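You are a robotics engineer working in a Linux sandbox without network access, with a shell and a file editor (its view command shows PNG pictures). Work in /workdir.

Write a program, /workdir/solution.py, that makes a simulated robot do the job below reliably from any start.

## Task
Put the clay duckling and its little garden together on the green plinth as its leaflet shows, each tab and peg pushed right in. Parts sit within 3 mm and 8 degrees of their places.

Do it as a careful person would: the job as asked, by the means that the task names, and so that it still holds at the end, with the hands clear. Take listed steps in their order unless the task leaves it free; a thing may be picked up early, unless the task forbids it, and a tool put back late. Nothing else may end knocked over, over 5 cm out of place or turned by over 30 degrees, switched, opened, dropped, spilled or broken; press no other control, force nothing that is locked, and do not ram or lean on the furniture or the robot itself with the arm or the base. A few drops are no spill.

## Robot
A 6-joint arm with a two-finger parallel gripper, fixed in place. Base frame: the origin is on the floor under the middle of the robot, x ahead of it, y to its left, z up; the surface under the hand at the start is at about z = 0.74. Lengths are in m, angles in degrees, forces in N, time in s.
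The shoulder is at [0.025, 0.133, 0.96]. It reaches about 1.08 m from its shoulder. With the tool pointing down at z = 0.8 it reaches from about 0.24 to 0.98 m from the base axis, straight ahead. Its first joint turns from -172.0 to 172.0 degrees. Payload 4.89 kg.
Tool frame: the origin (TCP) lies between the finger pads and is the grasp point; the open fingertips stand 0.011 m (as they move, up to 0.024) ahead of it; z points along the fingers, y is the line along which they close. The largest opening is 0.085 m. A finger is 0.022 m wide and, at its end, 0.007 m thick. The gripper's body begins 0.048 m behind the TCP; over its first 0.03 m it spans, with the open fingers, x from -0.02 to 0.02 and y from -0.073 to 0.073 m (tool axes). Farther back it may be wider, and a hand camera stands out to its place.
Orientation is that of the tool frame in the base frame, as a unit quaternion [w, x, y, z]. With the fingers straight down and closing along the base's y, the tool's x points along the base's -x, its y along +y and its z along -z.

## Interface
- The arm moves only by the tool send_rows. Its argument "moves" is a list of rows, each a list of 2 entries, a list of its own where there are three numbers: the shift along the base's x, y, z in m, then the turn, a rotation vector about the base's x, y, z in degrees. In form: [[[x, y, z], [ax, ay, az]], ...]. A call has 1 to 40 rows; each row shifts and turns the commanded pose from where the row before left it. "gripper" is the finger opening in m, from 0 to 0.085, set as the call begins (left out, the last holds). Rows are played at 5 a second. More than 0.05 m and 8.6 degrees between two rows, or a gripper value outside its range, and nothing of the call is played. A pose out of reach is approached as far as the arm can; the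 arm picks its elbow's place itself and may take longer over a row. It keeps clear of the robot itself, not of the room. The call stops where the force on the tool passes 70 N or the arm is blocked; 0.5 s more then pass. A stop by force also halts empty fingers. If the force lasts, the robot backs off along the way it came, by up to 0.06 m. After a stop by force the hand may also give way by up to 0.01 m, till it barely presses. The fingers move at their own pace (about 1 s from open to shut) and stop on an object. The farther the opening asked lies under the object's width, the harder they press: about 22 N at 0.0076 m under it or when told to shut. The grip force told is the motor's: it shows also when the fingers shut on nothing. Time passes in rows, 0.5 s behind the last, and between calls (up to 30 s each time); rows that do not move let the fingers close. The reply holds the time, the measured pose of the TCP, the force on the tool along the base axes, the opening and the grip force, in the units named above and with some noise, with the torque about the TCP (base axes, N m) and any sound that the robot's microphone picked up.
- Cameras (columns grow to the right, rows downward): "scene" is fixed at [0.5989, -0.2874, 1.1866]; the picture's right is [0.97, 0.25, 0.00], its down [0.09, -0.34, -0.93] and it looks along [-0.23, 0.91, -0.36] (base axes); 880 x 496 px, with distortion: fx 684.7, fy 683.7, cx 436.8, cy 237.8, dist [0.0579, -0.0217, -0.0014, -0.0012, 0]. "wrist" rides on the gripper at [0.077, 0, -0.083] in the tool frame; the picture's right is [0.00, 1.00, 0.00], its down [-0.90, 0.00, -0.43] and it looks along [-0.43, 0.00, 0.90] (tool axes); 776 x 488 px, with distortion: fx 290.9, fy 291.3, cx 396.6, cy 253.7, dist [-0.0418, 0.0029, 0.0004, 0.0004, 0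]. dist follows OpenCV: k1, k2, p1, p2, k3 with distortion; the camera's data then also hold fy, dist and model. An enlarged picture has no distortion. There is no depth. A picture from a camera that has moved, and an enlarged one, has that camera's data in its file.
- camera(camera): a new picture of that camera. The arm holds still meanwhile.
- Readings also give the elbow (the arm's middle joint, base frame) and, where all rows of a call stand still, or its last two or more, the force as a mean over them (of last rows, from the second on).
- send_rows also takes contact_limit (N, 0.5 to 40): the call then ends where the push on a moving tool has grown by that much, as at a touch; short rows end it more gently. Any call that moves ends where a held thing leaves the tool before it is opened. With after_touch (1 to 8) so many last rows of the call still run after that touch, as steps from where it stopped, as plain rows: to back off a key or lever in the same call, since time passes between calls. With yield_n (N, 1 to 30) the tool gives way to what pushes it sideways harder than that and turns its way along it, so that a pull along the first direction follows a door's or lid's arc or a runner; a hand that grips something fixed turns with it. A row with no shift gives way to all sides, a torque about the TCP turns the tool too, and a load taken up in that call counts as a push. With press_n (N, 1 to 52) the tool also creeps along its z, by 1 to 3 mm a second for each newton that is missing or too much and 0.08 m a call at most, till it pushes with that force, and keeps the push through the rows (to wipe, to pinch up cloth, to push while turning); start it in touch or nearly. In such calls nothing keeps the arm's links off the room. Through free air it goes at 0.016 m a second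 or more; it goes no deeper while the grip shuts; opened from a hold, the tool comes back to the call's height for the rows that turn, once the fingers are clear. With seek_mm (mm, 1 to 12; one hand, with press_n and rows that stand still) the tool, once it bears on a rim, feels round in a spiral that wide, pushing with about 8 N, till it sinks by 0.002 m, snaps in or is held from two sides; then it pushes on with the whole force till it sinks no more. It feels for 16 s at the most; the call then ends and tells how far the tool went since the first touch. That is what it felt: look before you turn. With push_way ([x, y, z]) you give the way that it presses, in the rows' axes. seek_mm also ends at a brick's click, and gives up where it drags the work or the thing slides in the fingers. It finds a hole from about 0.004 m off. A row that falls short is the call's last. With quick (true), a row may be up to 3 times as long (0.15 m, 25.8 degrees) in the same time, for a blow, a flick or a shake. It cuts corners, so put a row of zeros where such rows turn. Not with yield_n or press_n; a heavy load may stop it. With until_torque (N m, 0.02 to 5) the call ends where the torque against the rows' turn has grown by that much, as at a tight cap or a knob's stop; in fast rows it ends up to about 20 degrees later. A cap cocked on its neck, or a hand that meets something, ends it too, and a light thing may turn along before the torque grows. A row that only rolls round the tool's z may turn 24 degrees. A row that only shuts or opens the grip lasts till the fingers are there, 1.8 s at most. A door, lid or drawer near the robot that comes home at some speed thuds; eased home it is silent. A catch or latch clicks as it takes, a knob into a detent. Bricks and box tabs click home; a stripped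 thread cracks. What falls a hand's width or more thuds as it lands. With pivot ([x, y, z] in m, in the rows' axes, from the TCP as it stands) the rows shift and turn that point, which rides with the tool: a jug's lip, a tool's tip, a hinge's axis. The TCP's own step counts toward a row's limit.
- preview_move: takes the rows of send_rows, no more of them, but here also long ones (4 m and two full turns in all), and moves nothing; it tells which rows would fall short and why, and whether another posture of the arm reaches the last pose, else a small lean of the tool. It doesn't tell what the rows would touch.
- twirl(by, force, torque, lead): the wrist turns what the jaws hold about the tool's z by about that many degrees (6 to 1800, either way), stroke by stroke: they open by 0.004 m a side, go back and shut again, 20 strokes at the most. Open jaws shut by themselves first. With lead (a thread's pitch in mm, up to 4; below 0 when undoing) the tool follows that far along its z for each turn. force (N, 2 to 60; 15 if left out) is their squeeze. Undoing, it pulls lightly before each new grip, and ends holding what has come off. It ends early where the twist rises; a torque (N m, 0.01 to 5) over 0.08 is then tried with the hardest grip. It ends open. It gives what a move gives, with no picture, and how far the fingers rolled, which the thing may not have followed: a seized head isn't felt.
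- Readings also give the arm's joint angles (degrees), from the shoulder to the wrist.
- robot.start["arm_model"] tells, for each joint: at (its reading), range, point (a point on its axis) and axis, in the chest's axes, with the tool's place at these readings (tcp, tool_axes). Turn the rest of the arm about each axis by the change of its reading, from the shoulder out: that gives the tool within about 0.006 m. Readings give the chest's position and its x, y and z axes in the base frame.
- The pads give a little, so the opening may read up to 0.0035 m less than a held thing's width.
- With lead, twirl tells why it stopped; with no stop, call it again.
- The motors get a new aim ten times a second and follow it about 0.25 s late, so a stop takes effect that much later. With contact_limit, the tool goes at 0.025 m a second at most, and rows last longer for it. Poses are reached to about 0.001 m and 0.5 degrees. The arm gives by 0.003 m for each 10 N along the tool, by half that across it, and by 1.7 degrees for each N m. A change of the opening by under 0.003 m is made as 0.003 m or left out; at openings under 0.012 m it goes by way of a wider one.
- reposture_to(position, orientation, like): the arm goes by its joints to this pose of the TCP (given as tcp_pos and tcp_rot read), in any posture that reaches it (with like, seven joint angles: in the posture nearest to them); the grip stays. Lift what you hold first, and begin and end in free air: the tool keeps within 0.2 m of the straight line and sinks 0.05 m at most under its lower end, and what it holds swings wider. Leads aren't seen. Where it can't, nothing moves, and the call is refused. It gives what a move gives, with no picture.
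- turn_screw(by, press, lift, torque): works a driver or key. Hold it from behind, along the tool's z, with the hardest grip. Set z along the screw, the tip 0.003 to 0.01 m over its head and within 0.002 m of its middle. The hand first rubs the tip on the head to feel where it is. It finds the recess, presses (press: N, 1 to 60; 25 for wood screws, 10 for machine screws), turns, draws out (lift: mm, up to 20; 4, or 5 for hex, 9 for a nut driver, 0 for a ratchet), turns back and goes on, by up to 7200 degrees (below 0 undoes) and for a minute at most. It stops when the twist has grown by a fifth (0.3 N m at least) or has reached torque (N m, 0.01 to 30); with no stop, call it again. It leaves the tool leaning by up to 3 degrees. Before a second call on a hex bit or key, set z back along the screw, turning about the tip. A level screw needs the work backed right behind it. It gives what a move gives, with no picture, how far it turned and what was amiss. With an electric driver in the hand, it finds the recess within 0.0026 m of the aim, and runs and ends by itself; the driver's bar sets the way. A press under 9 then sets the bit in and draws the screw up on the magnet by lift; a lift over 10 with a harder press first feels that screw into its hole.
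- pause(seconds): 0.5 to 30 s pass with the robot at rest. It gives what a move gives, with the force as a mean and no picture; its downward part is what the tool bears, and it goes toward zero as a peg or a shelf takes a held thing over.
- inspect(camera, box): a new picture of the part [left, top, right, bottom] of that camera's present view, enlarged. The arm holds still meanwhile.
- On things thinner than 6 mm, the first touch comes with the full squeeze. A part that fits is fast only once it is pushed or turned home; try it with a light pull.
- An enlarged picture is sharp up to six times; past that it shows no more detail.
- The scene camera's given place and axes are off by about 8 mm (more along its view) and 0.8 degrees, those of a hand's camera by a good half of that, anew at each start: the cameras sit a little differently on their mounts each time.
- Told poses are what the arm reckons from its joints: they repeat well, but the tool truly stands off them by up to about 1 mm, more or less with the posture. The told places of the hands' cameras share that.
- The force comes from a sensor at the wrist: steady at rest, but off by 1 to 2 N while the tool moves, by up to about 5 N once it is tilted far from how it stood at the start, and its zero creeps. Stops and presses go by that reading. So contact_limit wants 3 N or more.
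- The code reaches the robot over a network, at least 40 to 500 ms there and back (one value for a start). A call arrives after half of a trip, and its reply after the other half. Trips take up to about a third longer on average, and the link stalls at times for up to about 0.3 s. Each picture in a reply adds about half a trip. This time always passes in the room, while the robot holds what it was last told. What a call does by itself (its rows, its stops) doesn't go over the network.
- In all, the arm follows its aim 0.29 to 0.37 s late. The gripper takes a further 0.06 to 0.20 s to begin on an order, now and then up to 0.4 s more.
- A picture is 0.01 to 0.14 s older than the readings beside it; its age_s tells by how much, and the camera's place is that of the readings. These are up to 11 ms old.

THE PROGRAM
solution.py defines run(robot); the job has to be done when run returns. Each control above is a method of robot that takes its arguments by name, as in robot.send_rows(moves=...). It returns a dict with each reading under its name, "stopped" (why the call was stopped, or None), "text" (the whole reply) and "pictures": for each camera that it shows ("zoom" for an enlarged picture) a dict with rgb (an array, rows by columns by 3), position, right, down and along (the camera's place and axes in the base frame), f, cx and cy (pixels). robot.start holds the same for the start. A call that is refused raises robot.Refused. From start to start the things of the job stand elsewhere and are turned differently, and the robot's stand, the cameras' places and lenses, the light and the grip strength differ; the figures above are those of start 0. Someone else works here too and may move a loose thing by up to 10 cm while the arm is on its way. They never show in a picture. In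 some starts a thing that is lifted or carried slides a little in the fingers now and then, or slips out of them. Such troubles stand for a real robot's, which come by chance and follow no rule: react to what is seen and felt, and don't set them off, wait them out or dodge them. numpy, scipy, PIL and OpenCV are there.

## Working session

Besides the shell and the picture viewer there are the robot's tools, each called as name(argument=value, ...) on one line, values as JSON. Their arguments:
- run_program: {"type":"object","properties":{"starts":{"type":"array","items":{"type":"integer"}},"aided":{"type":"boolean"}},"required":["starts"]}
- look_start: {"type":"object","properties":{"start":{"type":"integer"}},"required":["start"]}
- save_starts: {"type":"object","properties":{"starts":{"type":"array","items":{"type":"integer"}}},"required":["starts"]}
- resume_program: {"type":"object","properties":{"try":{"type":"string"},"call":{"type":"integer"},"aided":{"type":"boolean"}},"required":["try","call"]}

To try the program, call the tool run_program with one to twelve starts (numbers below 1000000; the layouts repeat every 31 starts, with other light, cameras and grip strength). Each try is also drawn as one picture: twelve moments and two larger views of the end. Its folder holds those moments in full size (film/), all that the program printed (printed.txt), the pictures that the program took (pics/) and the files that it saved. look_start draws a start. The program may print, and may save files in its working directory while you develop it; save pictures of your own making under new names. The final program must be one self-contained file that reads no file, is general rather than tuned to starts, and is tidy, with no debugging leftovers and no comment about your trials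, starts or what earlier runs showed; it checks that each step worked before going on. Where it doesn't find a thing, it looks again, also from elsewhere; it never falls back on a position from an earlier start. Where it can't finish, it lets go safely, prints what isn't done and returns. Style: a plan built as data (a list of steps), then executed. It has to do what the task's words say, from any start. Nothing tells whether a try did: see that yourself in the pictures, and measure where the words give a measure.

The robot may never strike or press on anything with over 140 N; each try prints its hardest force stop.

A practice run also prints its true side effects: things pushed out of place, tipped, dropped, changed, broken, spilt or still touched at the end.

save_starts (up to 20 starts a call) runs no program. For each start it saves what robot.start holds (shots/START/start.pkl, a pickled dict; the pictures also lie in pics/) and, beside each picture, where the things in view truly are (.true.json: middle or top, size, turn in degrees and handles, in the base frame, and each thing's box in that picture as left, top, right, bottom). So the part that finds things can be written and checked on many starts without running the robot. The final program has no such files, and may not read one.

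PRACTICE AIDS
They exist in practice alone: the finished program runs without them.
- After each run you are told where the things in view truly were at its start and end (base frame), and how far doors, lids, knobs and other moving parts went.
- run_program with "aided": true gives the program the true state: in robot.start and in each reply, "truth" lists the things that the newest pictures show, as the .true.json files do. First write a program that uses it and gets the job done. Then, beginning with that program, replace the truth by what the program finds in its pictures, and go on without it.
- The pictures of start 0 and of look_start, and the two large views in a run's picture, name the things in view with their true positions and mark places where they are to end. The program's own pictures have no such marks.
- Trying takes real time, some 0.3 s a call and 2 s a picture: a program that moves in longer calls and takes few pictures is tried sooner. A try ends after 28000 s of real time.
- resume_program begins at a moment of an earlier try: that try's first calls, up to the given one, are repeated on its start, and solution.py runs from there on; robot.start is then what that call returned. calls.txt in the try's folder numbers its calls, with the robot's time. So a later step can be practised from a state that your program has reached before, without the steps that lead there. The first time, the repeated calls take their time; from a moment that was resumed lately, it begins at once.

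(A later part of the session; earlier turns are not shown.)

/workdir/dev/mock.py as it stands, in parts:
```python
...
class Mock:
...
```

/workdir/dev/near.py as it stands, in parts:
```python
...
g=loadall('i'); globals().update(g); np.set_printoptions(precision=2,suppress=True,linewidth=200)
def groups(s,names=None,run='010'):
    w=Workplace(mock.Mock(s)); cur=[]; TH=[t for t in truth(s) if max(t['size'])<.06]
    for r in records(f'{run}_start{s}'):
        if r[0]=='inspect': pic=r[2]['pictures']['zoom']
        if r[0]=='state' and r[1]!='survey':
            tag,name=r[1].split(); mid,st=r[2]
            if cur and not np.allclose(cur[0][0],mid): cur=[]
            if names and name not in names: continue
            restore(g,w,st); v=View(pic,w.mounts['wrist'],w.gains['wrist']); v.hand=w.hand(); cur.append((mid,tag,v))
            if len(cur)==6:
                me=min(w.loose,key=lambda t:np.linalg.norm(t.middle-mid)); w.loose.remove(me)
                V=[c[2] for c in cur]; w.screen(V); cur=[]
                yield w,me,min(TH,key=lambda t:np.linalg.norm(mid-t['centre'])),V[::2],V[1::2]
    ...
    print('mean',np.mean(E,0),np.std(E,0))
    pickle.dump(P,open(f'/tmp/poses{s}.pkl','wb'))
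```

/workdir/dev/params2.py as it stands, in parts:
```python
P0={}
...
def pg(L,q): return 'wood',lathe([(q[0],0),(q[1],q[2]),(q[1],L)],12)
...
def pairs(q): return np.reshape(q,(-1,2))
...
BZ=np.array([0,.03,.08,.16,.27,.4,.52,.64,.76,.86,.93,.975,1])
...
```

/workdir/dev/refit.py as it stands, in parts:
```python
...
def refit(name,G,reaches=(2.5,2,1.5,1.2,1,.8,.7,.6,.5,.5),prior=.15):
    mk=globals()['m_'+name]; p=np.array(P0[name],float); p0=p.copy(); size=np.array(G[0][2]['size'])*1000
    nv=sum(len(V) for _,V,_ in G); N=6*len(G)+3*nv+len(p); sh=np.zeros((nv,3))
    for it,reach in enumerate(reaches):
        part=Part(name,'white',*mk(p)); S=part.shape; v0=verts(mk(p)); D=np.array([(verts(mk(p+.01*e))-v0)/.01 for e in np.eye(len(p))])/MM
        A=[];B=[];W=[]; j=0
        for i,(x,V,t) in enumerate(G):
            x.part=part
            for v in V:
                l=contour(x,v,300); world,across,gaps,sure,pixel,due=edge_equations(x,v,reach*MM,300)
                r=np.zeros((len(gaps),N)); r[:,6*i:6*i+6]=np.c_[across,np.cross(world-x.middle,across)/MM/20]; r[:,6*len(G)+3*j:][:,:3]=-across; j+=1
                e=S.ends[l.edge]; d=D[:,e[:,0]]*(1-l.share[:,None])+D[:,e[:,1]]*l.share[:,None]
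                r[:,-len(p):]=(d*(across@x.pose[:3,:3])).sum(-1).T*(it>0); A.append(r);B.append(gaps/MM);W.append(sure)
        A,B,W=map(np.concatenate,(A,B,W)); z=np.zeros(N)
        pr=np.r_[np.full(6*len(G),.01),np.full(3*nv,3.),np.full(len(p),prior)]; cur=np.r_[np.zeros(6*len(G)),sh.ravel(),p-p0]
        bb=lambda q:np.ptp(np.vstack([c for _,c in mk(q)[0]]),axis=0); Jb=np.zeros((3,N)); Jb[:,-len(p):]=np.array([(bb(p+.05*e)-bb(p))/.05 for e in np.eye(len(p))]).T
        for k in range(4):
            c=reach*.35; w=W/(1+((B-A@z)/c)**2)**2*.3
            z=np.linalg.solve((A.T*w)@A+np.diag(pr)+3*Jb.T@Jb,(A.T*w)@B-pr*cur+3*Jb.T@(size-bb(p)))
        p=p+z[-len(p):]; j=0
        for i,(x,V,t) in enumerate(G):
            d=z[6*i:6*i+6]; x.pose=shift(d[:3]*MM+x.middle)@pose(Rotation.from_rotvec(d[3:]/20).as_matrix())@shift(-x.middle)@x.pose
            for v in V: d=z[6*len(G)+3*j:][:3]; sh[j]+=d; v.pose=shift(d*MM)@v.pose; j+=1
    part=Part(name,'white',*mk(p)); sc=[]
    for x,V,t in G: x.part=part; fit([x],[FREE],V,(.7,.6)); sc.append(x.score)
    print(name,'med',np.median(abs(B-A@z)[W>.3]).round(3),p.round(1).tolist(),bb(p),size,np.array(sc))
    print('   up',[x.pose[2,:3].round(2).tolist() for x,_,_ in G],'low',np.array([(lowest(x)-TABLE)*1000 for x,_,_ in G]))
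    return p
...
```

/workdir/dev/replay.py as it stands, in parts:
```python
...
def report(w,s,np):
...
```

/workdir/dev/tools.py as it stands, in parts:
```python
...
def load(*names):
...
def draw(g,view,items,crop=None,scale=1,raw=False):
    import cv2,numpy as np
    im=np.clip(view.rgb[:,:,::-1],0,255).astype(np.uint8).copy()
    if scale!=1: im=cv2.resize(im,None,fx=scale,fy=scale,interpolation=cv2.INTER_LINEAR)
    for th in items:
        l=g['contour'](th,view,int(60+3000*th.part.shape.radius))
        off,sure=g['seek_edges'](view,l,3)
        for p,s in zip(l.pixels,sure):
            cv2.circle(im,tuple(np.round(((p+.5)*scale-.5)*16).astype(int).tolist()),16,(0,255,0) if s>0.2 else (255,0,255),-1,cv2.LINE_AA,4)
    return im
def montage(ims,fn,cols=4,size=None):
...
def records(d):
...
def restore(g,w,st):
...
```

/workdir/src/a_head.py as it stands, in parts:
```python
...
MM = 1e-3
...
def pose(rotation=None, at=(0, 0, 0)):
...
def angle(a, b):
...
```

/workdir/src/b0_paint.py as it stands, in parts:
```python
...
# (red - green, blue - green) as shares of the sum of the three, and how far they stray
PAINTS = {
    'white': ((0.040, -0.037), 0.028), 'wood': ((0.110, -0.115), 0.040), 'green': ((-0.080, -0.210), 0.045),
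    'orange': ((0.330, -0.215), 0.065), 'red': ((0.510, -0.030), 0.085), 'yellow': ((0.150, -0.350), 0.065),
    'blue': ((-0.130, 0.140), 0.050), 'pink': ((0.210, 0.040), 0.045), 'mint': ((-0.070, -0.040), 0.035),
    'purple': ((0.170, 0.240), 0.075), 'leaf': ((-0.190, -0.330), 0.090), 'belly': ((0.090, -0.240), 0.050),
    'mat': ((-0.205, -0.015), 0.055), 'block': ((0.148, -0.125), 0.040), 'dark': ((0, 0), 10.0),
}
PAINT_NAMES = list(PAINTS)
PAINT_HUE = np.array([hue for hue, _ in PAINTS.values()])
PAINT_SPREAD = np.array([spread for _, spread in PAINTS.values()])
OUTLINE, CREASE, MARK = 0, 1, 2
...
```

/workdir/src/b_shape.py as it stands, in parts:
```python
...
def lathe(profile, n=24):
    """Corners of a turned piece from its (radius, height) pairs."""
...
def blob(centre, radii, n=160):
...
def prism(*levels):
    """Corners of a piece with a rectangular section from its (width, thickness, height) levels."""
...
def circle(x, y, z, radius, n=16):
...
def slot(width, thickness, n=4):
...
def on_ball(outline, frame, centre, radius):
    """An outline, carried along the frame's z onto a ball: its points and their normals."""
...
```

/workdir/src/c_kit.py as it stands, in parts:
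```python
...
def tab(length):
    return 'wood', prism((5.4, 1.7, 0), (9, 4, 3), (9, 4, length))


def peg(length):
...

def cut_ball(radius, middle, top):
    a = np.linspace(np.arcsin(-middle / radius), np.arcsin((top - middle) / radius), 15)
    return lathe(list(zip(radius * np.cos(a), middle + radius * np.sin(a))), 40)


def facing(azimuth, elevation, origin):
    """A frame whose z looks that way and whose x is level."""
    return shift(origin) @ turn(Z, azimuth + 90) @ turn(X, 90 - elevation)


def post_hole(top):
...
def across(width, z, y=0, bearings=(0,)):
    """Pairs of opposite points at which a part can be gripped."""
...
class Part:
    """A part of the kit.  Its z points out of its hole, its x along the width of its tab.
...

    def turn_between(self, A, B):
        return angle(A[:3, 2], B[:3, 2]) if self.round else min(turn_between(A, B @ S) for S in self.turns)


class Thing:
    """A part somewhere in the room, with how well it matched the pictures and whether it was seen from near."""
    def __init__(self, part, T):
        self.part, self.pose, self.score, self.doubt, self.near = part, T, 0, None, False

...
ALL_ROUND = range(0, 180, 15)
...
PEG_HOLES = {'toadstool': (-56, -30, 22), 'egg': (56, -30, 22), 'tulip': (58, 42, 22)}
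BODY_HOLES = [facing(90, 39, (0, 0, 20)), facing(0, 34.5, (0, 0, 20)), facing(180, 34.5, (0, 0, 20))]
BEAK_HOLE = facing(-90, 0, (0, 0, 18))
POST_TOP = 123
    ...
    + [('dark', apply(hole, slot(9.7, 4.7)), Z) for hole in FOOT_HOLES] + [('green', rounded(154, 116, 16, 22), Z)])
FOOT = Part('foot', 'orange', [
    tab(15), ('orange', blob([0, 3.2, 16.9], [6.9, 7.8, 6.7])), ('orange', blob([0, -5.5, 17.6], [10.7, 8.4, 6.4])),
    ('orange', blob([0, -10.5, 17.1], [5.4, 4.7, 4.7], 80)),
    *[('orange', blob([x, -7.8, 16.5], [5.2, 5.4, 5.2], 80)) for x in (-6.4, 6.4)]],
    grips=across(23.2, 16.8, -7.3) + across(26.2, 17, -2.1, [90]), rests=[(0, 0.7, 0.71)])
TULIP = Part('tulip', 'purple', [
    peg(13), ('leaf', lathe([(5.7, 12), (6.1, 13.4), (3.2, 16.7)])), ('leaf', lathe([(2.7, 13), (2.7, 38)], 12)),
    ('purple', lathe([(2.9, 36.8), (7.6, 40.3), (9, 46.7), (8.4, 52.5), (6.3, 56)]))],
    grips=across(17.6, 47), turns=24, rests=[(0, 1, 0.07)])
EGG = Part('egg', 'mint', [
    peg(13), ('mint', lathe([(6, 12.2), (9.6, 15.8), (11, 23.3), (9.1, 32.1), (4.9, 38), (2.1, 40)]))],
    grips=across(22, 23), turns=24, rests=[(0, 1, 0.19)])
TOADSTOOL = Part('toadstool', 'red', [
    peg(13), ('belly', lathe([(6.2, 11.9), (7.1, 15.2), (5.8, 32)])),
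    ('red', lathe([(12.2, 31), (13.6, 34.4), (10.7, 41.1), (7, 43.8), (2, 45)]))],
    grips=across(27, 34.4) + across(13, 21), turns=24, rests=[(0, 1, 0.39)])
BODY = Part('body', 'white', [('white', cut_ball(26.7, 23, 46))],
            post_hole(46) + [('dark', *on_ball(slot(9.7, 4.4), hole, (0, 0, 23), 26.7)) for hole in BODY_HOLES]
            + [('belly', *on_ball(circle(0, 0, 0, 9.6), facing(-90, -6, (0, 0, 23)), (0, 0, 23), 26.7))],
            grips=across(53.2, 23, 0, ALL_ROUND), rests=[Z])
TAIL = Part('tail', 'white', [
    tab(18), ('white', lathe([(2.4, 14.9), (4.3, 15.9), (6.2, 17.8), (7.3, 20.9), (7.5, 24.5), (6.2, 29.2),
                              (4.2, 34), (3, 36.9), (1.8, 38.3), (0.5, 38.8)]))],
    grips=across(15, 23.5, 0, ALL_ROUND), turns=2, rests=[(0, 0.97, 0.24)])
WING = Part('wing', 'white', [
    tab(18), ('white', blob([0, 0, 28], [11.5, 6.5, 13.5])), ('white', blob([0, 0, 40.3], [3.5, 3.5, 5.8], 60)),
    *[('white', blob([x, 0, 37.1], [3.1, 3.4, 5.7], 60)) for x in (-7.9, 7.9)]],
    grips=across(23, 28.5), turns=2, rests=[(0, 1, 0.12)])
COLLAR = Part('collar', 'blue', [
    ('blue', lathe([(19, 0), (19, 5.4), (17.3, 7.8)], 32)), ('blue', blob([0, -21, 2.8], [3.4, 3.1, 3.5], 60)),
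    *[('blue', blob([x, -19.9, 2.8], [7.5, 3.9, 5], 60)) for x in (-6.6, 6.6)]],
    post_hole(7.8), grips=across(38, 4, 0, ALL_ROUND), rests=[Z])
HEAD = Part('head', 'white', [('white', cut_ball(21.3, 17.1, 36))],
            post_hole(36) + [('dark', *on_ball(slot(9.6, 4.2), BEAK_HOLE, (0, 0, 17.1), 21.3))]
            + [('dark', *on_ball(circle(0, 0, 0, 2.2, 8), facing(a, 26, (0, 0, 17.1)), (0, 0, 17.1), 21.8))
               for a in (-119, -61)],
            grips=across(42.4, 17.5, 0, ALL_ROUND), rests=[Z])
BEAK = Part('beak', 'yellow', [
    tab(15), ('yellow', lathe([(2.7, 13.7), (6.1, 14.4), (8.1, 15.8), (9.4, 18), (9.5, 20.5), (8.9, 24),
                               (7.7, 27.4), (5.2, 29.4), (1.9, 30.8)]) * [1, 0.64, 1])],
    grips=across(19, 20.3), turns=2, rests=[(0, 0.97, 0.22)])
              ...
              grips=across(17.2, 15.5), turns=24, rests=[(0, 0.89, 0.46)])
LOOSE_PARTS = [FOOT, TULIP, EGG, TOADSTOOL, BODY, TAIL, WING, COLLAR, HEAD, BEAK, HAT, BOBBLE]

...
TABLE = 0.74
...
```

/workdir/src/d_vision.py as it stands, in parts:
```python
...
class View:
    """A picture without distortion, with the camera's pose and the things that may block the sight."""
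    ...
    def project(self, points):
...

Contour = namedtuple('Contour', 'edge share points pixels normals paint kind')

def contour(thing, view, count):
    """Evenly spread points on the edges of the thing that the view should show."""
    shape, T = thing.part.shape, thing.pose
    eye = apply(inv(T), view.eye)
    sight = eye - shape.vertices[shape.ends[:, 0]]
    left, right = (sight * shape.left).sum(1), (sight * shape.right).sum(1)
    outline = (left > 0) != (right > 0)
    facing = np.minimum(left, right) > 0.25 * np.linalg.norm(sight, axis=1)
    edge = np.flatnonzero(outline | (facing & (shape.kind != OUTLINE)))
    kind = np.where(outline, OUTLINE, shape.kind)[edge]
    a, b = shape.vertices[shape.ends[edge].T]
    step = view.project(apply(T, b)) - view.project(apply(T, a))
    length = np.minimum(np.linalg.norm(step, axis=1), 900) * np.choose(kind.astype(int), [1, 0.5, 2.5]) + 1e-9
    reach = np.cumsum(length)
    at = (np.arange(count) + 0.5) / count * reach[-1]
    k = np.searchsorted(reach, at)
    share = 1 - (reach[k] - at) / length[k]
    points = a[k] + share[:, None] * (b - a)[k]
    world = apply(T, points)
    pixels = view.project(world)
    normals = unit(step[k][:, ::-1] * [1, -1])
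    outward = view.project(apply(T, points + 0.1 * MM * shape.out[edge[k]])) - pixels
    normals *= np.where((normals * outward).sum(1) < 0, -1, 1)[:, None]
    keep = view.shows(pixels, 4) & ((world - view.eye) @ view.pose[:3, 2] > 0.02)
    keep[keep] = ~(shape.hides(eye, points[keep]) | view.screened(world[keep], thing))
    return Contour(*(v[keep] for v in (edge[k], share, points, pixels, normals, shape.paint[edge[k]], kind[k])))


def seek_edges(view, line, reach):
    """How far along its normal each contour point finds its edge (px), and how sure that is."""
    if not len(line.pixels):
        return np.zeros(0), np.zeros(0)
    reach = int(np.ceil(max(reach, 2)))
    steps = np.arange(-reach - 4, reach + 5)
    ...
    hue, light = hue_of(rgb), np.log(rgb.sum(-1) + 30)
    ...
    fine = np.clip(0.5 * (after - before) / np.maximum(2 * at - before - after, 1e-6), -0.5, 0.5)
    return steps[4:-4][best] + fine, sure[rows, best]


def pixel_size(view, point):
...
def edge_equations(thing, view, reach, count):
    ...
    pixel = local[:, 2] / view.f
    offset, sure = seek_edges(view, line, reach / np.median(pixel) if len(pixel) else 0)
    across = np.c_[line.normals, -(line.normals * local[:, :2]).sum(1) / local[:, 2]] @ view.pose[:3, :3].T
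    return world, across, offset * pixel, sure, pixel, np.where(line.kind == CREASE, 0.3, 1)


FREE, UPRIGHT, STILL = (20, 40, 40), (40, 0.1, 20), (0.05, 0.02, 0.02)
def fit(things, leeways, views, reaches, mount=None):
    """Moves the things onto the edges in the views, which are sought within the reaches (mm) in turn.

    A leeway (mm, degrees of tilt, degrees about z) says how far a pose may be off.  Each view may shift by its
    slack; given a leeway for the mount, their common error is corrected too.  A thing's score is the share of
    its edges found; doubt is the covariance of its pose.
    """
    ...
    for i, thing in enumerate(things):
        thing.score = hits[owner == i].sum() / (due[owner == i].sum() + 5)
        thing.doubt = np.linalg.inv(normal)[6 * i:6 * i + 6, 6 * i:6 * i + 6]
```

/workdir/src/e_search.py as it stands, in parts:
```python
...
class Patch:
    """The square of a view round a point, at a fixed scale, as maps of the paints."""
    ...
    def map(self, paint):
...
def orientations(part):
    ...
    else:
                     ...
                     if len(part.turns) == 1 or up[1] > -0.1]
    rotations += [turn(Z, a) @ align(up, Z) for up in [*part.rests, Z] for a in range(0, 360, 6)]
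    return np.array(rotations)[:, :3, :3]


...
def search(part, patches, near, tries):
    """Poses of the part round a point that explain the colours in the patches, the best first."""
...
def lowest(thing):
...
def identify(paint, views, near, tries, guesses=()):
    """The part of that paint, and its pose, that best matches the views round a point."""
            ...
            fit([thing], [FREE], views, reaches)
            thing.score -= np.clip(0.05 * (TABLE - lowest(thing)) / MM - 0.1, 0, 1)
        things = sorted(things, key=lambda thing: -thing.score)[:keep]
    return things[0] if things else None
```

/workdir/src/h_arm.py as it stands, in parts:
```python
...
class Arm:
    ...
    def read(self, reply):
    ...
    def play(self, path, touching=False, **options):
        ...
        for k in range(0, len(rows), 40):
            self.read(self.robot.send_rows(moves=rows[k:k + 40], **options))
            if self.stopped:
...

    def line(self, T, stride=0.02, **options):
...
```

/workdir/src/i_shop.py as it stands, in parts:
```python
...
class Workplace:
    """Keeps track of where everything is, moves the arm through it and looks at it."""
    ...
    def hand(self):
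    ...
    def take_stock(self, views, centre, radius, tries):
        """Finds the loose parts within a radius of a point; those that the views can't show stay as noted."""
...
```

View /tmp/o.png

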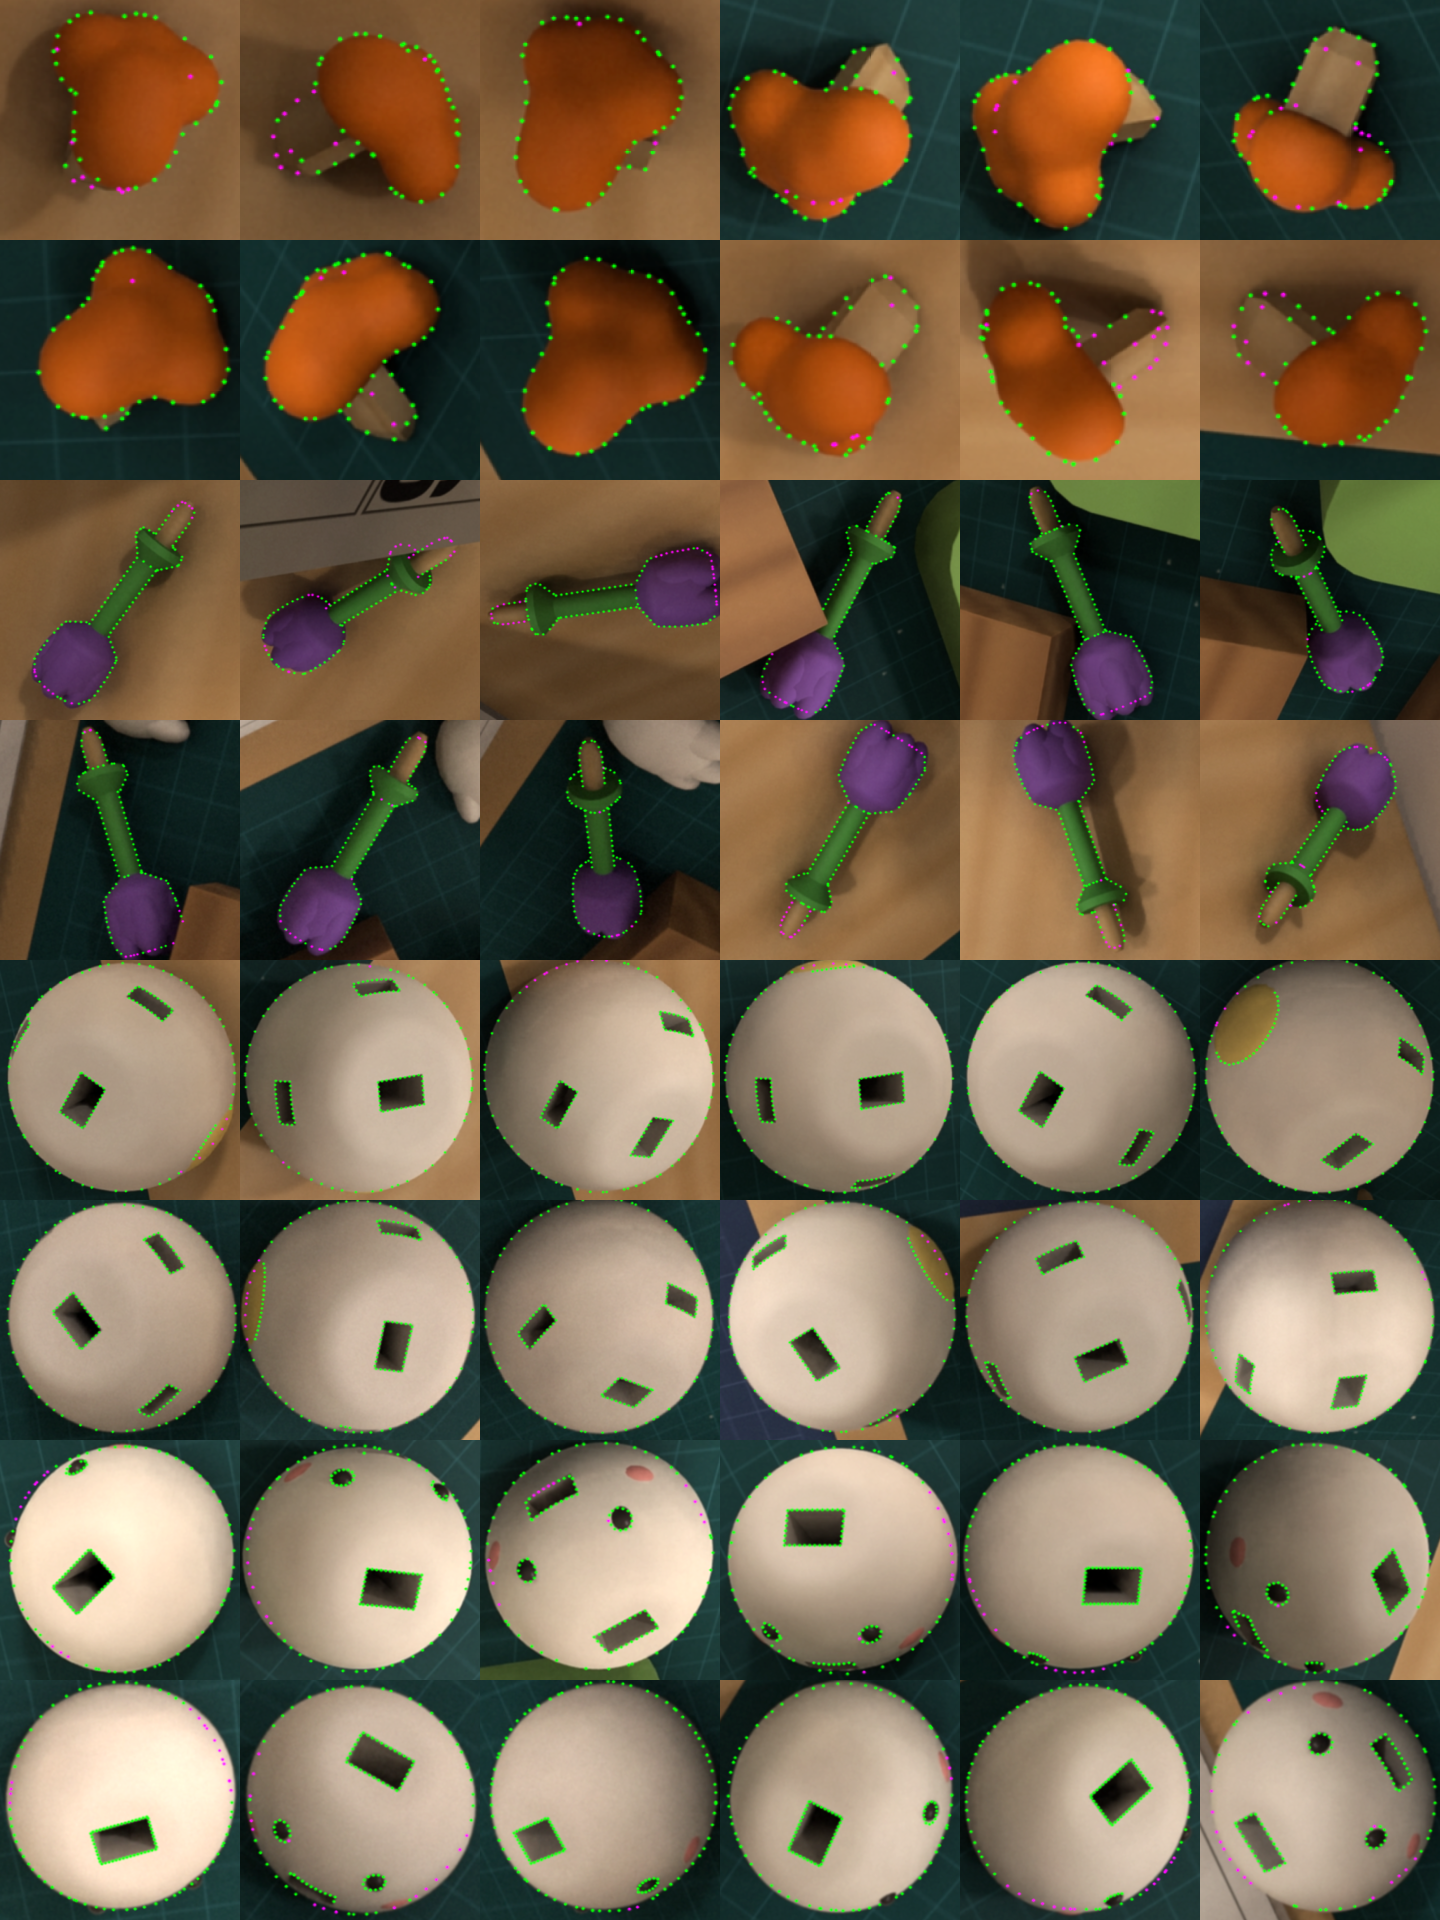

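```bash
cd /workdir/dev; cat >> params2.py <<'E'
def m_tulip(p): return [pg(13,G0),('leaf',lathe(pairs(p[:6]))),('leaf',lathe([(p[6],13),(p[6],41)],12)),('purple',lathe(pairs(p[7:])))],[]
P0['tulip']=[5.7,12,6.3,13.8,3.2,17.3, 2.9, 3,39,7.5,42,9,47.5,8.8,54,6.5,58.5]
def m_head(p):
    h,sw,st,ww,wt,we,wz,wr,ea,ee,er,eq,k,y0=p[:14]; c=np.array([0,0,18])
    marks=[('dark',slot(sw,st)+[0,0,h],Z),('dark',slot(sw,st),-Z),('dark',*on_ball(slot(ww,wt),facing(-90,we,[0,0,wz]),c,wr))]
    marks+=[('dark',*on_ball(circle(0,0,0,er,8),facing(-90+s*ea,ee,c),c,eq)) for s in(-1,1)]
    return [('white',lathe(list(zip(p[14:],BZ*h)),40)*[1,k/20,1]+[0,y0,0])],marks
P0['head']=[36,10.6,6.6,9.6,4.6,0,17.4,20.5,29,24,2.1,21,19,0]+list(np.sqrt(21.6**2-(BZ*36-17.1)**2))
E
sed -i 's/Jb.T@(size-bb(p)))/Jb.T@((size-bb(p))*(name!="tulip")))/; s/^        for k in range(4):/        Jb*=name!="tulip"\n        for k in range(4):/' refit.py
(python3 refit.py tulip > /tmp/o1 2>&1 & python3 refit.py head > /tmp/o2 2>&1; wait); cat /tmp/o1 /tmp/o2; python3 -c "
import cv2,numpy as np
a=cv2.imread('/tmp/r_tulip.png');b=cv2.imread('/tmp/r_head.png'); cv2.imwrite('/tmp/o.png',np.vstack([a[:480],b[:240]])[::1])"
```

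```text
tulip med 0.076 [6.1, 11.7, 6.5, 13.7, 3.2, 17.6, 2.9, 3.1, 38.7, 8.1, 42.4, 9.3, 47.7, 9.2, 54.2, 6.7, 59.2] [18.56 18.56 59.25] [18. 18. 56.] [0.63 0.77 0.77 0.68]
   up [[-1.0, 0.05, 0.07], [0.56, 0.83, 0.06], [-0.22, 0.97, 0.06], [-0.86, 0.5, 0.07]] low [ 0.42 -0.05 -0.29  0.37]
    wood [0.105, -0.126] [0.1, -0.148] [0.109, -0.117]
    purple [0.146, 0.192] [0.143, 0.184] [0.151, 0.199]
    leaf [-0.215, -0.294] [-0.221, -0.307] [-0.203, -0.287]
head med 0.049 [36.1, 10.6, 6.6, 9.6, 5.0, -0.0, 17.4, 21.1, 29.5, 23.7, 2.2, 21.1, 19.1, -0.1, 13.2, 14.5, 16.5, 18.8, 20.8, 21.5, 21.5, 21.4, 19.4, 16.8, 14.1, 11.9, 10.5] [43.08 41.17 36.1 ] [43. 41. 36.] [0.78 0.8  0.8  0.78]
   up [[0.0, -0.0, 1.0], [0.0, 0.0, 1.0], [0.01, 0.01, 1.0], [-0.0, 0.0, 1.0]] low [ 0.01  0.44 -0.05  1.07]
    white [0.038, -0.041] [0.034, -0.049] [0.041, -0.037]
```

View /tmp/o.png

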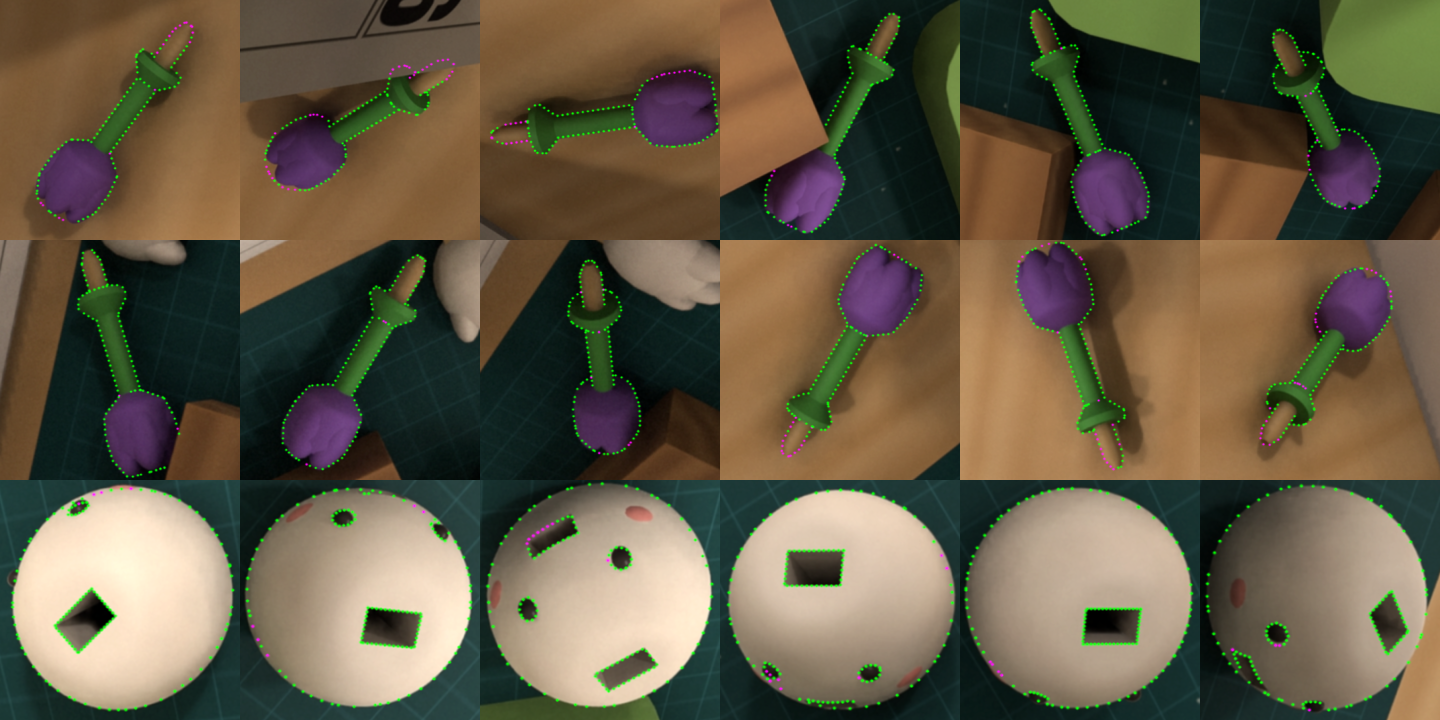

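```bash
cd /workdir && python3 - <<'E'
p='src/b0_paint.py'; s=open(p).read()
a=s.index("PAINTS = {"); b=s.index("PAINT_NAMES =")
s=s[:a]+'''PAINTS = {
    'white': ((0.041, -0.043), 0.028), 'wood': ((0.106, -0.117), 0.040), 'green': ((-0.080, -0.210), 0.045),
    'orange': ((0.345, -0.222), 0.065), 'red': ((0.500, -0.022), 0.085), 'yellow': ((0.156, -0.370), 0.070),
    'blue': ((-0.126, 0.142), 0.055), 'pink': ((0.228, 0.030), 0.055), 'mint': ((-0.078, -0.047), 0.035),
    'purple': ((0.148, 0.190), 0.075), 'leaf': ((-0.210, -0.295), 0.090), 'belly': ((0.090, -0.240), 0.050),
    'cream': ((0.062, -0.080), 0.035), 'mat': ((-0.205, -0.015), 0.055), 'block': ((0.148, -0.125), 0.040),
    'dark': ((0, 0), 10.0),
}
'''+s[b:]
open(p,'w').write(s)
p='src/c_kit.py'; s=open(p).read()
a=s.index("def cut_ball"); b=s.index("def facing"); s=s[:a]+s[b:]
s=s.replace("prism((5.4, 1.7, 0), (9, 4, 3), (9, 4, length))","prism((5.4, 1.7, 0), (9.1, 4.1, 3), (9.1, 4.1, length))")
s=s.replace('''BODY_HOLES = [facing(90, 39, (0, 0, 20)), facing(0, 34.5, (0, 0, 20)), facing(180, 34.5, (0, 0, 20))]
BEAK_HOLE = facing(-90, 0, (0, 0, 18))''','''BODY_HOLES = [facing(90, 38.8, (0, 0, 19.7)), facing(0, 34.2, (0, 0, 19.6)), facing(180, 34.2, (0, 0, 19.6))]
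BEAK_HOLE = facing(-90, 0, (0, 0, 17.4))''')
a=s.index("FOOT = Part("); b=s.index("LOOSE_PARTS =")
s=s[:a]+'''FOOT = Part('foot', 'orange', [
    tab(15), ('orange', np.vstack([blob([0, 4, 16.9], [6.8, 6.9, 6.4], 100), blob([0, -3.5, 17.3], [8, 6.9, 6.8], 100)])),
    ('orange', blob([0, -6.9, 16.7], [11.4, 7.7, 6], 100)), ('orange', blob([0, -10.6, 17.2], [5.8, 4.6, 4.6], 80)),
    *[('orange', blob([x, -7.7, 16.6], [5.3, 5.5, 5.2], 80)) for x in (-6.4, 6.4)]],
    grips=across(23.2, 16.6, -7.4) + across(26.1, 17, -2.1, [90]), rests=[(0, 0.7, 0.71), (-0.24, 0.72, 0.65)])
TULIP = Part('tulip', 'purple', [
    peg(13), ('leaf', lathe([(6.1, 11.8), (6.5, 13.7), (3.2, 17.6)])), ('leaf', lathe([(2.9, 13), (2.9, 41)], 12)),
    ('purple', lathe([(3.1, 38.7), (8.1, 42.4), (9.3, 47.7), (9.2, 54.2), (6.7, 59.2)]))],
    grips=across(18, 48), turns=24, rests=[(0, 1, 0.07)])
EGG = Part('egg', 'mint', [
    peg(13), ('mint', lathe([(5.4, 11.9), (9.6, 16), (11, 23.6), (9.2, 32.1), (5, 38.2), (2.1, 40)]))],
    grips=across(22, 23), turns=24, rests=[(0, 0.97, -0.24), Z])
TOADSTOOL = Part('toadstool', 'red', [
    peg(13), ('cream', lathe([(6.2, 11.8), (7.1, 15), (5.9, 32)])),
    ('red', lathe([(12.3, 31.2), (13.6, 34.5), (10.6, 41.2), (7, 43.8), (2, 45)]))],
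    grips=across(27, 34.4) + across(13, 21), turns=24, rests=[(0, 0.92, 0.39), Z])
BODY = Part('body', 'white', [
    ('white', lathe([(16.5, 0), (20.5, 3.7), (23.1, 7.4), (25.5, 12.4), (26.7, 18.4), (26.7, 23.9), (26, 29.4),
                     (24.1, 35), (21.4, 39.6), (18.3, 42.8), (15.7, 44.9), (13.6, 46)], 40))],
    post_hole(46) + [('dark', *on_ball(slot(9.6, 4.5), hole, (0, 0, 23), 26.8)) for hole in BODY_HOLES]
    + [('belly', *on_ball(circle(0, 0, 0, 9.7), facing(-90, -6, (0, 0, 23)), (0, 0, 23), 26.9))],
    grips=across(53.2, 21.5, 0, ALL_ROUND), rests=[Z])
TAIL = Part('tail', 'white', [
    tab(18), ('white', lathe([(2.6, 14.9), (5.8, 17.3), (7.2, 20.4), (7.5, 24.5), (6.5, 28.5), (3.3, 36.5), (1.3, 38.9)]))],
    grips=across(15, 23.5, 0, ALL_ROUND), turns=2, rests=[(0, 0.97, 0.25)])
WING = Part('wing', 'white', [
    tab(18), ('white', blob([0, 0, 28.1], [11.5, 6.5, 13.6])), ('white', blob([0, 0, 40.1], [3.6, 3.7, 6], 60)),
    *[('white', blob([x, 0, 37], [3.1, 3.6, 6], 60)) for x in (-7.9, 7.9)]],
    grips=across(23, 28.5), turns=2, rests=[(0.3, 0.95, 0.12), (0.1, 0.97, -0.2)])
COLLAR = Part('collar', 'blue', [
    ('blue', lathe([(18.3, 0), (19, 1), (19, 6.3), (16.6, 8.6)], 32)), ('blue', blob([0, -21.1, 3.5], [3.5, 3, 3.6], 60)),
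    *[('blue', blob([x, -20, 3.5], [7.7, 3.9, 5], 60)) for x in (-6.3, 6.3)]],
    post_hole(8.6), grips=across(38, 4.3, 0, ALL_ROUND), rests=[Z])
HEAD = Part('head', 'white', [
    ('white', lathe([(13.2, 0), (16.5, 2.9), (18.8, 5.8), (20.8, 9.7), (21.6, 14.4), (21.7, 18.7), (21.2, 23.1),
                     (19.4, 27.4), (16.8, 31), (14.1, 33.5), (10.5, 36)], 40) * [1, 0.955, 1])],
    post_hole(36) + [('dark', *on_ball(slot(9.6, 4.8), BEAK_HOLE, (0, 0, 18), 21))]
    + [('dark', *on_ball(circle(0, 0, 0, 2.2, 8), facing(a, 23.7, (0, 0, 18)), (0, 0, 18), 21.1)) for a in (-119.5, -60.5)],
    grips=across(42.2, 17.5, 0, ALL_ROUND), rests=[Z])
BEAK = Part('beak', 'yellow', [
    tab(15), ('yellow', lathe([(4.3, 14), (8, 15.5), (9.5, 18.7), (9, 23.8), (7.6, 27.5), (5.2, 29.5), (1.8, 30.9)])
              * [1, 0.63, 1])],
    grips=across(19, 20.3), turns=2, rests=[(0.06, 0.97, 0.22)])
HAT = Part('hat', 'red', [
    ('red', lathe([(21, 0), (22, 1.9), (21.2, 3.9)], 32)), ('yellow', lathe([(15, 3), (15, 8.3)], 32)),
    ('red', lathe([(14.5, 3), (14, 19.1), (13.3, 20.4), (9, 23)], 32))],
    [('dark', circle(0, 0, 23, 2.8), Z)], grips=across(28.6, 13), turns=24, rests=[Z])
BOBBLE = Part('bobble', 'pink', [peg(9), ('pink', blob([0, 0, 15.5], [8.6, 8.6, 8.5], 240))],
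              grips=across(17.2, 15.5), turns=24, rests=[(0, 0.89, 0.46), Z])
'''+s[b:]
s=s.replace('''    def turn_between(self, A, B):
        return angle(A''','''    def at_rest(self, T):
        return any(angle(S[:3, :3] @ up, T[2, :3]) < 12 for up in self.rests for S in self.turns)

    def turn_between(self, A, B):
        return angle(A''')
s=s.replace("self.part, self.pose, self.score, self.doubt, self.near = part, T, 0, None, False","self.part, self.pose, self.near = part, T, False\n        self.score, self.evidence, self.doubt = 0, 0, None")
open(p,'w').write(s)

p='src/d_vision.py'; s=open(p).read()
s=s.replace("'edge share points pixels normals paint kind')","'edge share points pixels normals paint kind spacing')")
s=s.replace("    return Contour(*(v[keep] for v in (edge[k], share, points, pixels, normals, shape.paint[edge[k]], kind[k])))",
"    fields = edge[k], share, points, pixels, normals, shape.paint[edge[k]], kind[k]\n    return Contour(*(field[keep] for field in fields), reach[-1] / count)")
s=s.replace('''    """How far along its normal each contour point finds its edge (px), and how sure that is."""
    if not len(line.pixels):
        return np.zeros(0), np.zeros(0)''','''    """How far along its normal each contour point finds its edge (px), how sure that is, and how much it was due."""
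    if not len(line.pixels):
        return np.zeros((3, 0))''')
s=s.replace("    return steps[4:-4][best] + fine, sure[rows, best]\n","""    faint = (line.paint == PAINT_NAMES.index('wood')) * like[:, -3:].mean(1)
    return steps[4:-4][best] + fine, sure[rows, best], np.where(crease[:, 0], 0.3, 1 - 0.75 * faint)
""")
s=s.replace("    offset, sure = seek_edges(","    offset, sure, due = seek_edges(")
s=s.replace("sure, pixel, np.where(line.kind == CREASE, 0.3, 1)","sure, pixel, due * line.spacing * pixel")
s=s.replace("""        thing.score = hits[owner == i].sum() / (due[owner == i].sum() + 5)
""","""        found, sought = hits[owner == i].sum(), due[owner == i].sum()
        thing.score, thing.evidence = found / (sought + 6 * MM), found - 0.3 * sought
""")
s=s.replace("A thing's score is the share of\n    its edges found; doubt is the covariance of its pose.","A thing's score is the share of\n    its edges found, its evidence grows with their length, and doubt is the covariance of its pose.")
open(p,'w').write(s)

p='src/e_search.py'; s=open(p).read()
s=s.replace("""            thing.score -= np.clip(0.05 * (TABLE - lowest(thing)) / MM - 0.1, 0, 1)
        things = sorted(things, key=lambda thing: -thing.score)[:keep]""","""            sunk = np.clip((TABLE - lowest(thing)) / (12 * MM) - 0.2, 0, 1)
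            thing.evidence += abs(thing.evidence) * (0.2 * thing.part.at_rest(thing.pose) - sunk)
        things = sorted(things, key=lambda thing: -thing.evidence)[:keep]""")
s=s.replace("for up in [*part.rests, Z] for a","for up in part.rests for a")
open(p,'w').write(s)
p='dev/tools.py'; s=open(p).read(); s=s.replace("off,sure=g[","off,sure,_=g["); open(p,'w').write(s)
E
cat > /tmp/m.py <<'E'
import sys; sys.path.insert(0,'/workdir/dev')
from near import *
for s in map(int,sys.argv[1:]):
    w=Workplace(mock.Mock(s)); pics=[]
    for r in records(f'010_start{s}'):
        if r[0]=='send_rows': w.arm.read(r[2])
        if r[0]=='inspect': pics.append((r[1]['camera'],r[2]['pictures']['zoom'],w.hand()))
        if r[0]=='state': restore(g,w,r[2]); break
    V=[]
    for cam,p,h in pics[3:9]:
        v=View(p,w.mounts[cam],w.gains[cam]); v.hand=h; V.append(v)
    w.loose=[]; t0=time.time(); w.take_stock(V,w.mat.middle,1,4); report(w,s,np); print(round(time.time()-t0))
    montage([draw(g,v,w.loose) for v in V],f'/tmp/s{s}.png',2)
    P=pickle.load(open(f'/tmp/poses{s}.pkl','rb')); out=[]; t0=time.time()
    for w,me,t,N,Zm in groups(s):
        w.take_stock(N[:2],np.array(t['centre']),.06,5); x=min(w.loose,key=lambda x:np.linalg.norm(x.middle-t['centre'])); R=Thing(me.part,P[s,tuple(t['centre'])]); fit([R],[FREE],Zm,(2,1.5,1,.7))
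        out.append(f"{'' if x.part is me.part else 'WRONG '}{me.part.name} {x.score:.2f} {np.linalg.norm(x.middle-R.middle)*1000:.1f}mm {x.part.turn_between(x.pose,R.pose):.0f}d")
    print('  near:','; '.join(out),round(time.time()-t0))
E
(python3 /tmp/m.py 0 9 > /tmp/o1 2>&1 & python3 /tmp/m.py 3 12 > /tmp/o2 2>&1; wait); cat /tmp/o1 /tmp/o2
```

```text
0 foot 0.57 t52/47; foot 0.66 e2; toadstool 0.73; tulip 0.54; egg 0.77; body 0.77; wing 0.54; wing 0.64; tail 0.78; collar 0.68; head 0.73 e2 t178/0; beak 0.77; hat 0.57; bobble 0.87
13
  near: foot 0.71 0.4mm 0d; wing 0.75 0.4mm 0d; foot 0.78 0.3mm 0d; body 0.84 0.3mm 0d; hat 0.82 0.3mm 0d; head 0.79 0.3mm 0d; collar 0.94 0.7mm 0d; beak 0.85 0.4mm 1d; bobble 0.94 0.3mm 0d; toadstool 0.74 0.2mm 0d; tulip 0.67 0.6mm 0d; egg 0.90 0.1mm 0d; wing 0.79 0.6mm 0d; tail 0.85 0.1mm 2d 15
9 foot 0.70 e4; foot 0.59 e3; toadstool 0.48 e4; tulip 0.64 e5; egg 0.69 e3; body 0.54 e3 t179/0; wing 0.53 e4; wing 0.70 e4; tail 0.52 e3; collar 0.64 e4; head 0.60 e3 t177/0; beak 0.65 e3; hat 0.57 e4; MISSING hat bobble[0.385, 0.865, 0.752]
9
  near: tail 0.73 0.3mm 1d; wing 0.80 0.8mm 1d; body 0.72 0.3mm 0d; head 0.72 0.4mm 0d; collar 0.83 0.2mm 0d; hat 0.74 0.7mm 0d; foot 0.71 0.1mm 0d; wing 0.75 0.4mm 1d; tulip 0.77 0.1mm 0d; egg 0.84 0.4mm 0d; toadstool 0.76 0.5mm 0d; foot 0.76 0.2mm 0d; beak 0.82 0.2mm 2d 15
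3 foot 0.43 e10 t100/47 y152; foot 0.73; toadstool 0.61; tulip 0.52; egg 0.91; body 0.66 t177/0 y15; wing 0.55; wing 0.51; tail 0.73 y-6; collar 0.74; head 0.67 t179/0; beak 0.73; hat 0.63; bobble 0.46 e6 t86/0
10
  near: toadstool 0.76 0.1mm 0d; tail 0.80 0.1mm 44d; wing 0.77 0.2mm 0d; collar 0.92 0.1mm 0d; wing 0.75 0.3mm 1d; WRONG head 0.56 84.9mm 180d; body 0.83 0.2mm 0d; egg 0.92 0.1mm 0d; hat 0.82 0.2mm 0d; tulip 0.79 0.2mm 0d; bobble 0.83 3.7mm 63d; foot 0.79 0.1mm 0d; beak 0.80 0.0mm 4d; foot 0.50 9.3mm 179d 13
12 foot 0.58; foot 0.59 y-9; toadstool 0.58 e2; tulip 0.36; egg 0.78; body 0.48; wing 0.67 e2; wing 0.69; tail 0.75 e2 y-5; collar 0.72 t5/0; head 0.38 e2 t68/0 y-152; beak 0.80; hat 0.67; bobble 0.72 e2
12
  near: foot 0.74 0.2mm 1d; collar 0.87 0.1mm 0d; body 0.76 0.2mm 0d; beak 0.81 0.2mm 0d; wing 0.74 0.1mm 0d; head 0.58 1.8mm 177d; toadstool 0.61 0.1mm 0d; egg 0.90 0.2mm 0d; bobble 0.85 0.2mm 2d; wing 0.78 0.1mm 0d; foot 0.66 0.6mm 0d; tail 0.85 0.2mm 5d; tulip 0.73 0.2mm 0d 13
```

```bash
cd /workdir && cat > /tmp/f.py <<'E'
import sys; sys.path.insert(0,'/workdir/dev')
from near import *
ims=[]
for s,names in ((3,['tail','head','bobble','foot']),(12,['head'])):
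    P=pickle.load(open(f'/tmp/poses{s}.pkl','rb'))
    for w,me,t,N,Zm in groups(s,names):
        R=Thing(me.part,P[s,tuple(t['centre'])]); fit([R],[FREE],Zm,(2,1.5,1,.7)); N=N[:2]; fit([R],[FREE],N,(2,1.5,1,.8,.7))
        pa=[Patch(v,R.middle) for v in N]; c=[Thing(me.part,T) for T in search(me.part,pa,R.middle,8)]
        print(s,me.part.name,'true',round(R.score,2),round(R.evidence*1000),[(round(me.part.turn_between(x.pose,R.pose)),round(np.linalg.norm(x.middle-R.middle)*1000)) for x in c])
        for x in c: fit([x],[FREE],N,(4,3,2,2,1.5,1,.8,.7))
        print('     ',[(round(me.part.turn_between(x.pose,R.pose)),round(x.evidence*1000)) for x in c])
        x=identify(me.part.paint,N,R.middle,5)
        for v in N:
          for y in (R,x):
            c=v.project(R.middle).astype(int); h=int(R.part.shape.radius*1.3/pixel_size(v,R.middle))+8
            ims.append(np.clip(cv2.getRectSubPix(draw(g,v,[y] if y else [],scale=2),(4*h,4*h),2*c.astype(float))*1.25,0,255).astype(np.uint8))
montage(ims,'/tmp/o.png',8,(220,220))
E
python3 /tmp/f.py
```

```text
3 tail true 0.8 83 [(33, 0), (85, 0), (13, 1), (45, 3), (41, 1), (61, 2), (25, 2), (60, 3)]
      [(2, 84), (67, 70), (0, 83), (5, 80), (48, 85), (28, 55), (5, 82), (52, 73)]
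3 head true 0.77 252 [(111, 1), (140, 1), (78, 2), (170, 1), (65, 2), (179, 2), (143, 1), (179, 2)]
      [(109, -9), (143, -13), (79, -6), (168, -4), (67, 5), (178, 148), (141, -4), (179, 131)]
3 bobble true 0.9 75 [(98, 5), (119, 6), (60, 3), (70, 4), (3, 0), (62, 4), (100, 5), (147, 7)]
      [(96, 62), (121, 61), (63, 67), (69, 66), (0, 76), (65, 62), (100, 61), (147, 57)]
3 foot true 0.79 103 [(3, 1), (21, 2), (125, 2), (134, 2), (27, 2), (25, 2), (112, 3), (113, 4)]
      [(0, 103), (0, 103), (133, -2), (128, 9), (0, 103), (0, 103), (110, 11), (112, 3)]
3 foot true 0.62 62 [(166, 10), (173, 10), (172, 10), (173, 10), (156, 10), (180, 10), (140, 2), (12, 3)]
      [(173, -5), (178, -4), (167, 7), (175, 7), (179, 35), (180, 38), (138, 26), (0, 61)]
12 head true 0.7 198 [(132, 2), (162, 2), (74, 2), (179, 2), (64, 2), (3, 1), (104, 2), (179, 2)]
      [(140, -12), (155, -7), (68, -4), (177, 127), (63, 29), (0, 198), (109, -16), (177, 125)]
```

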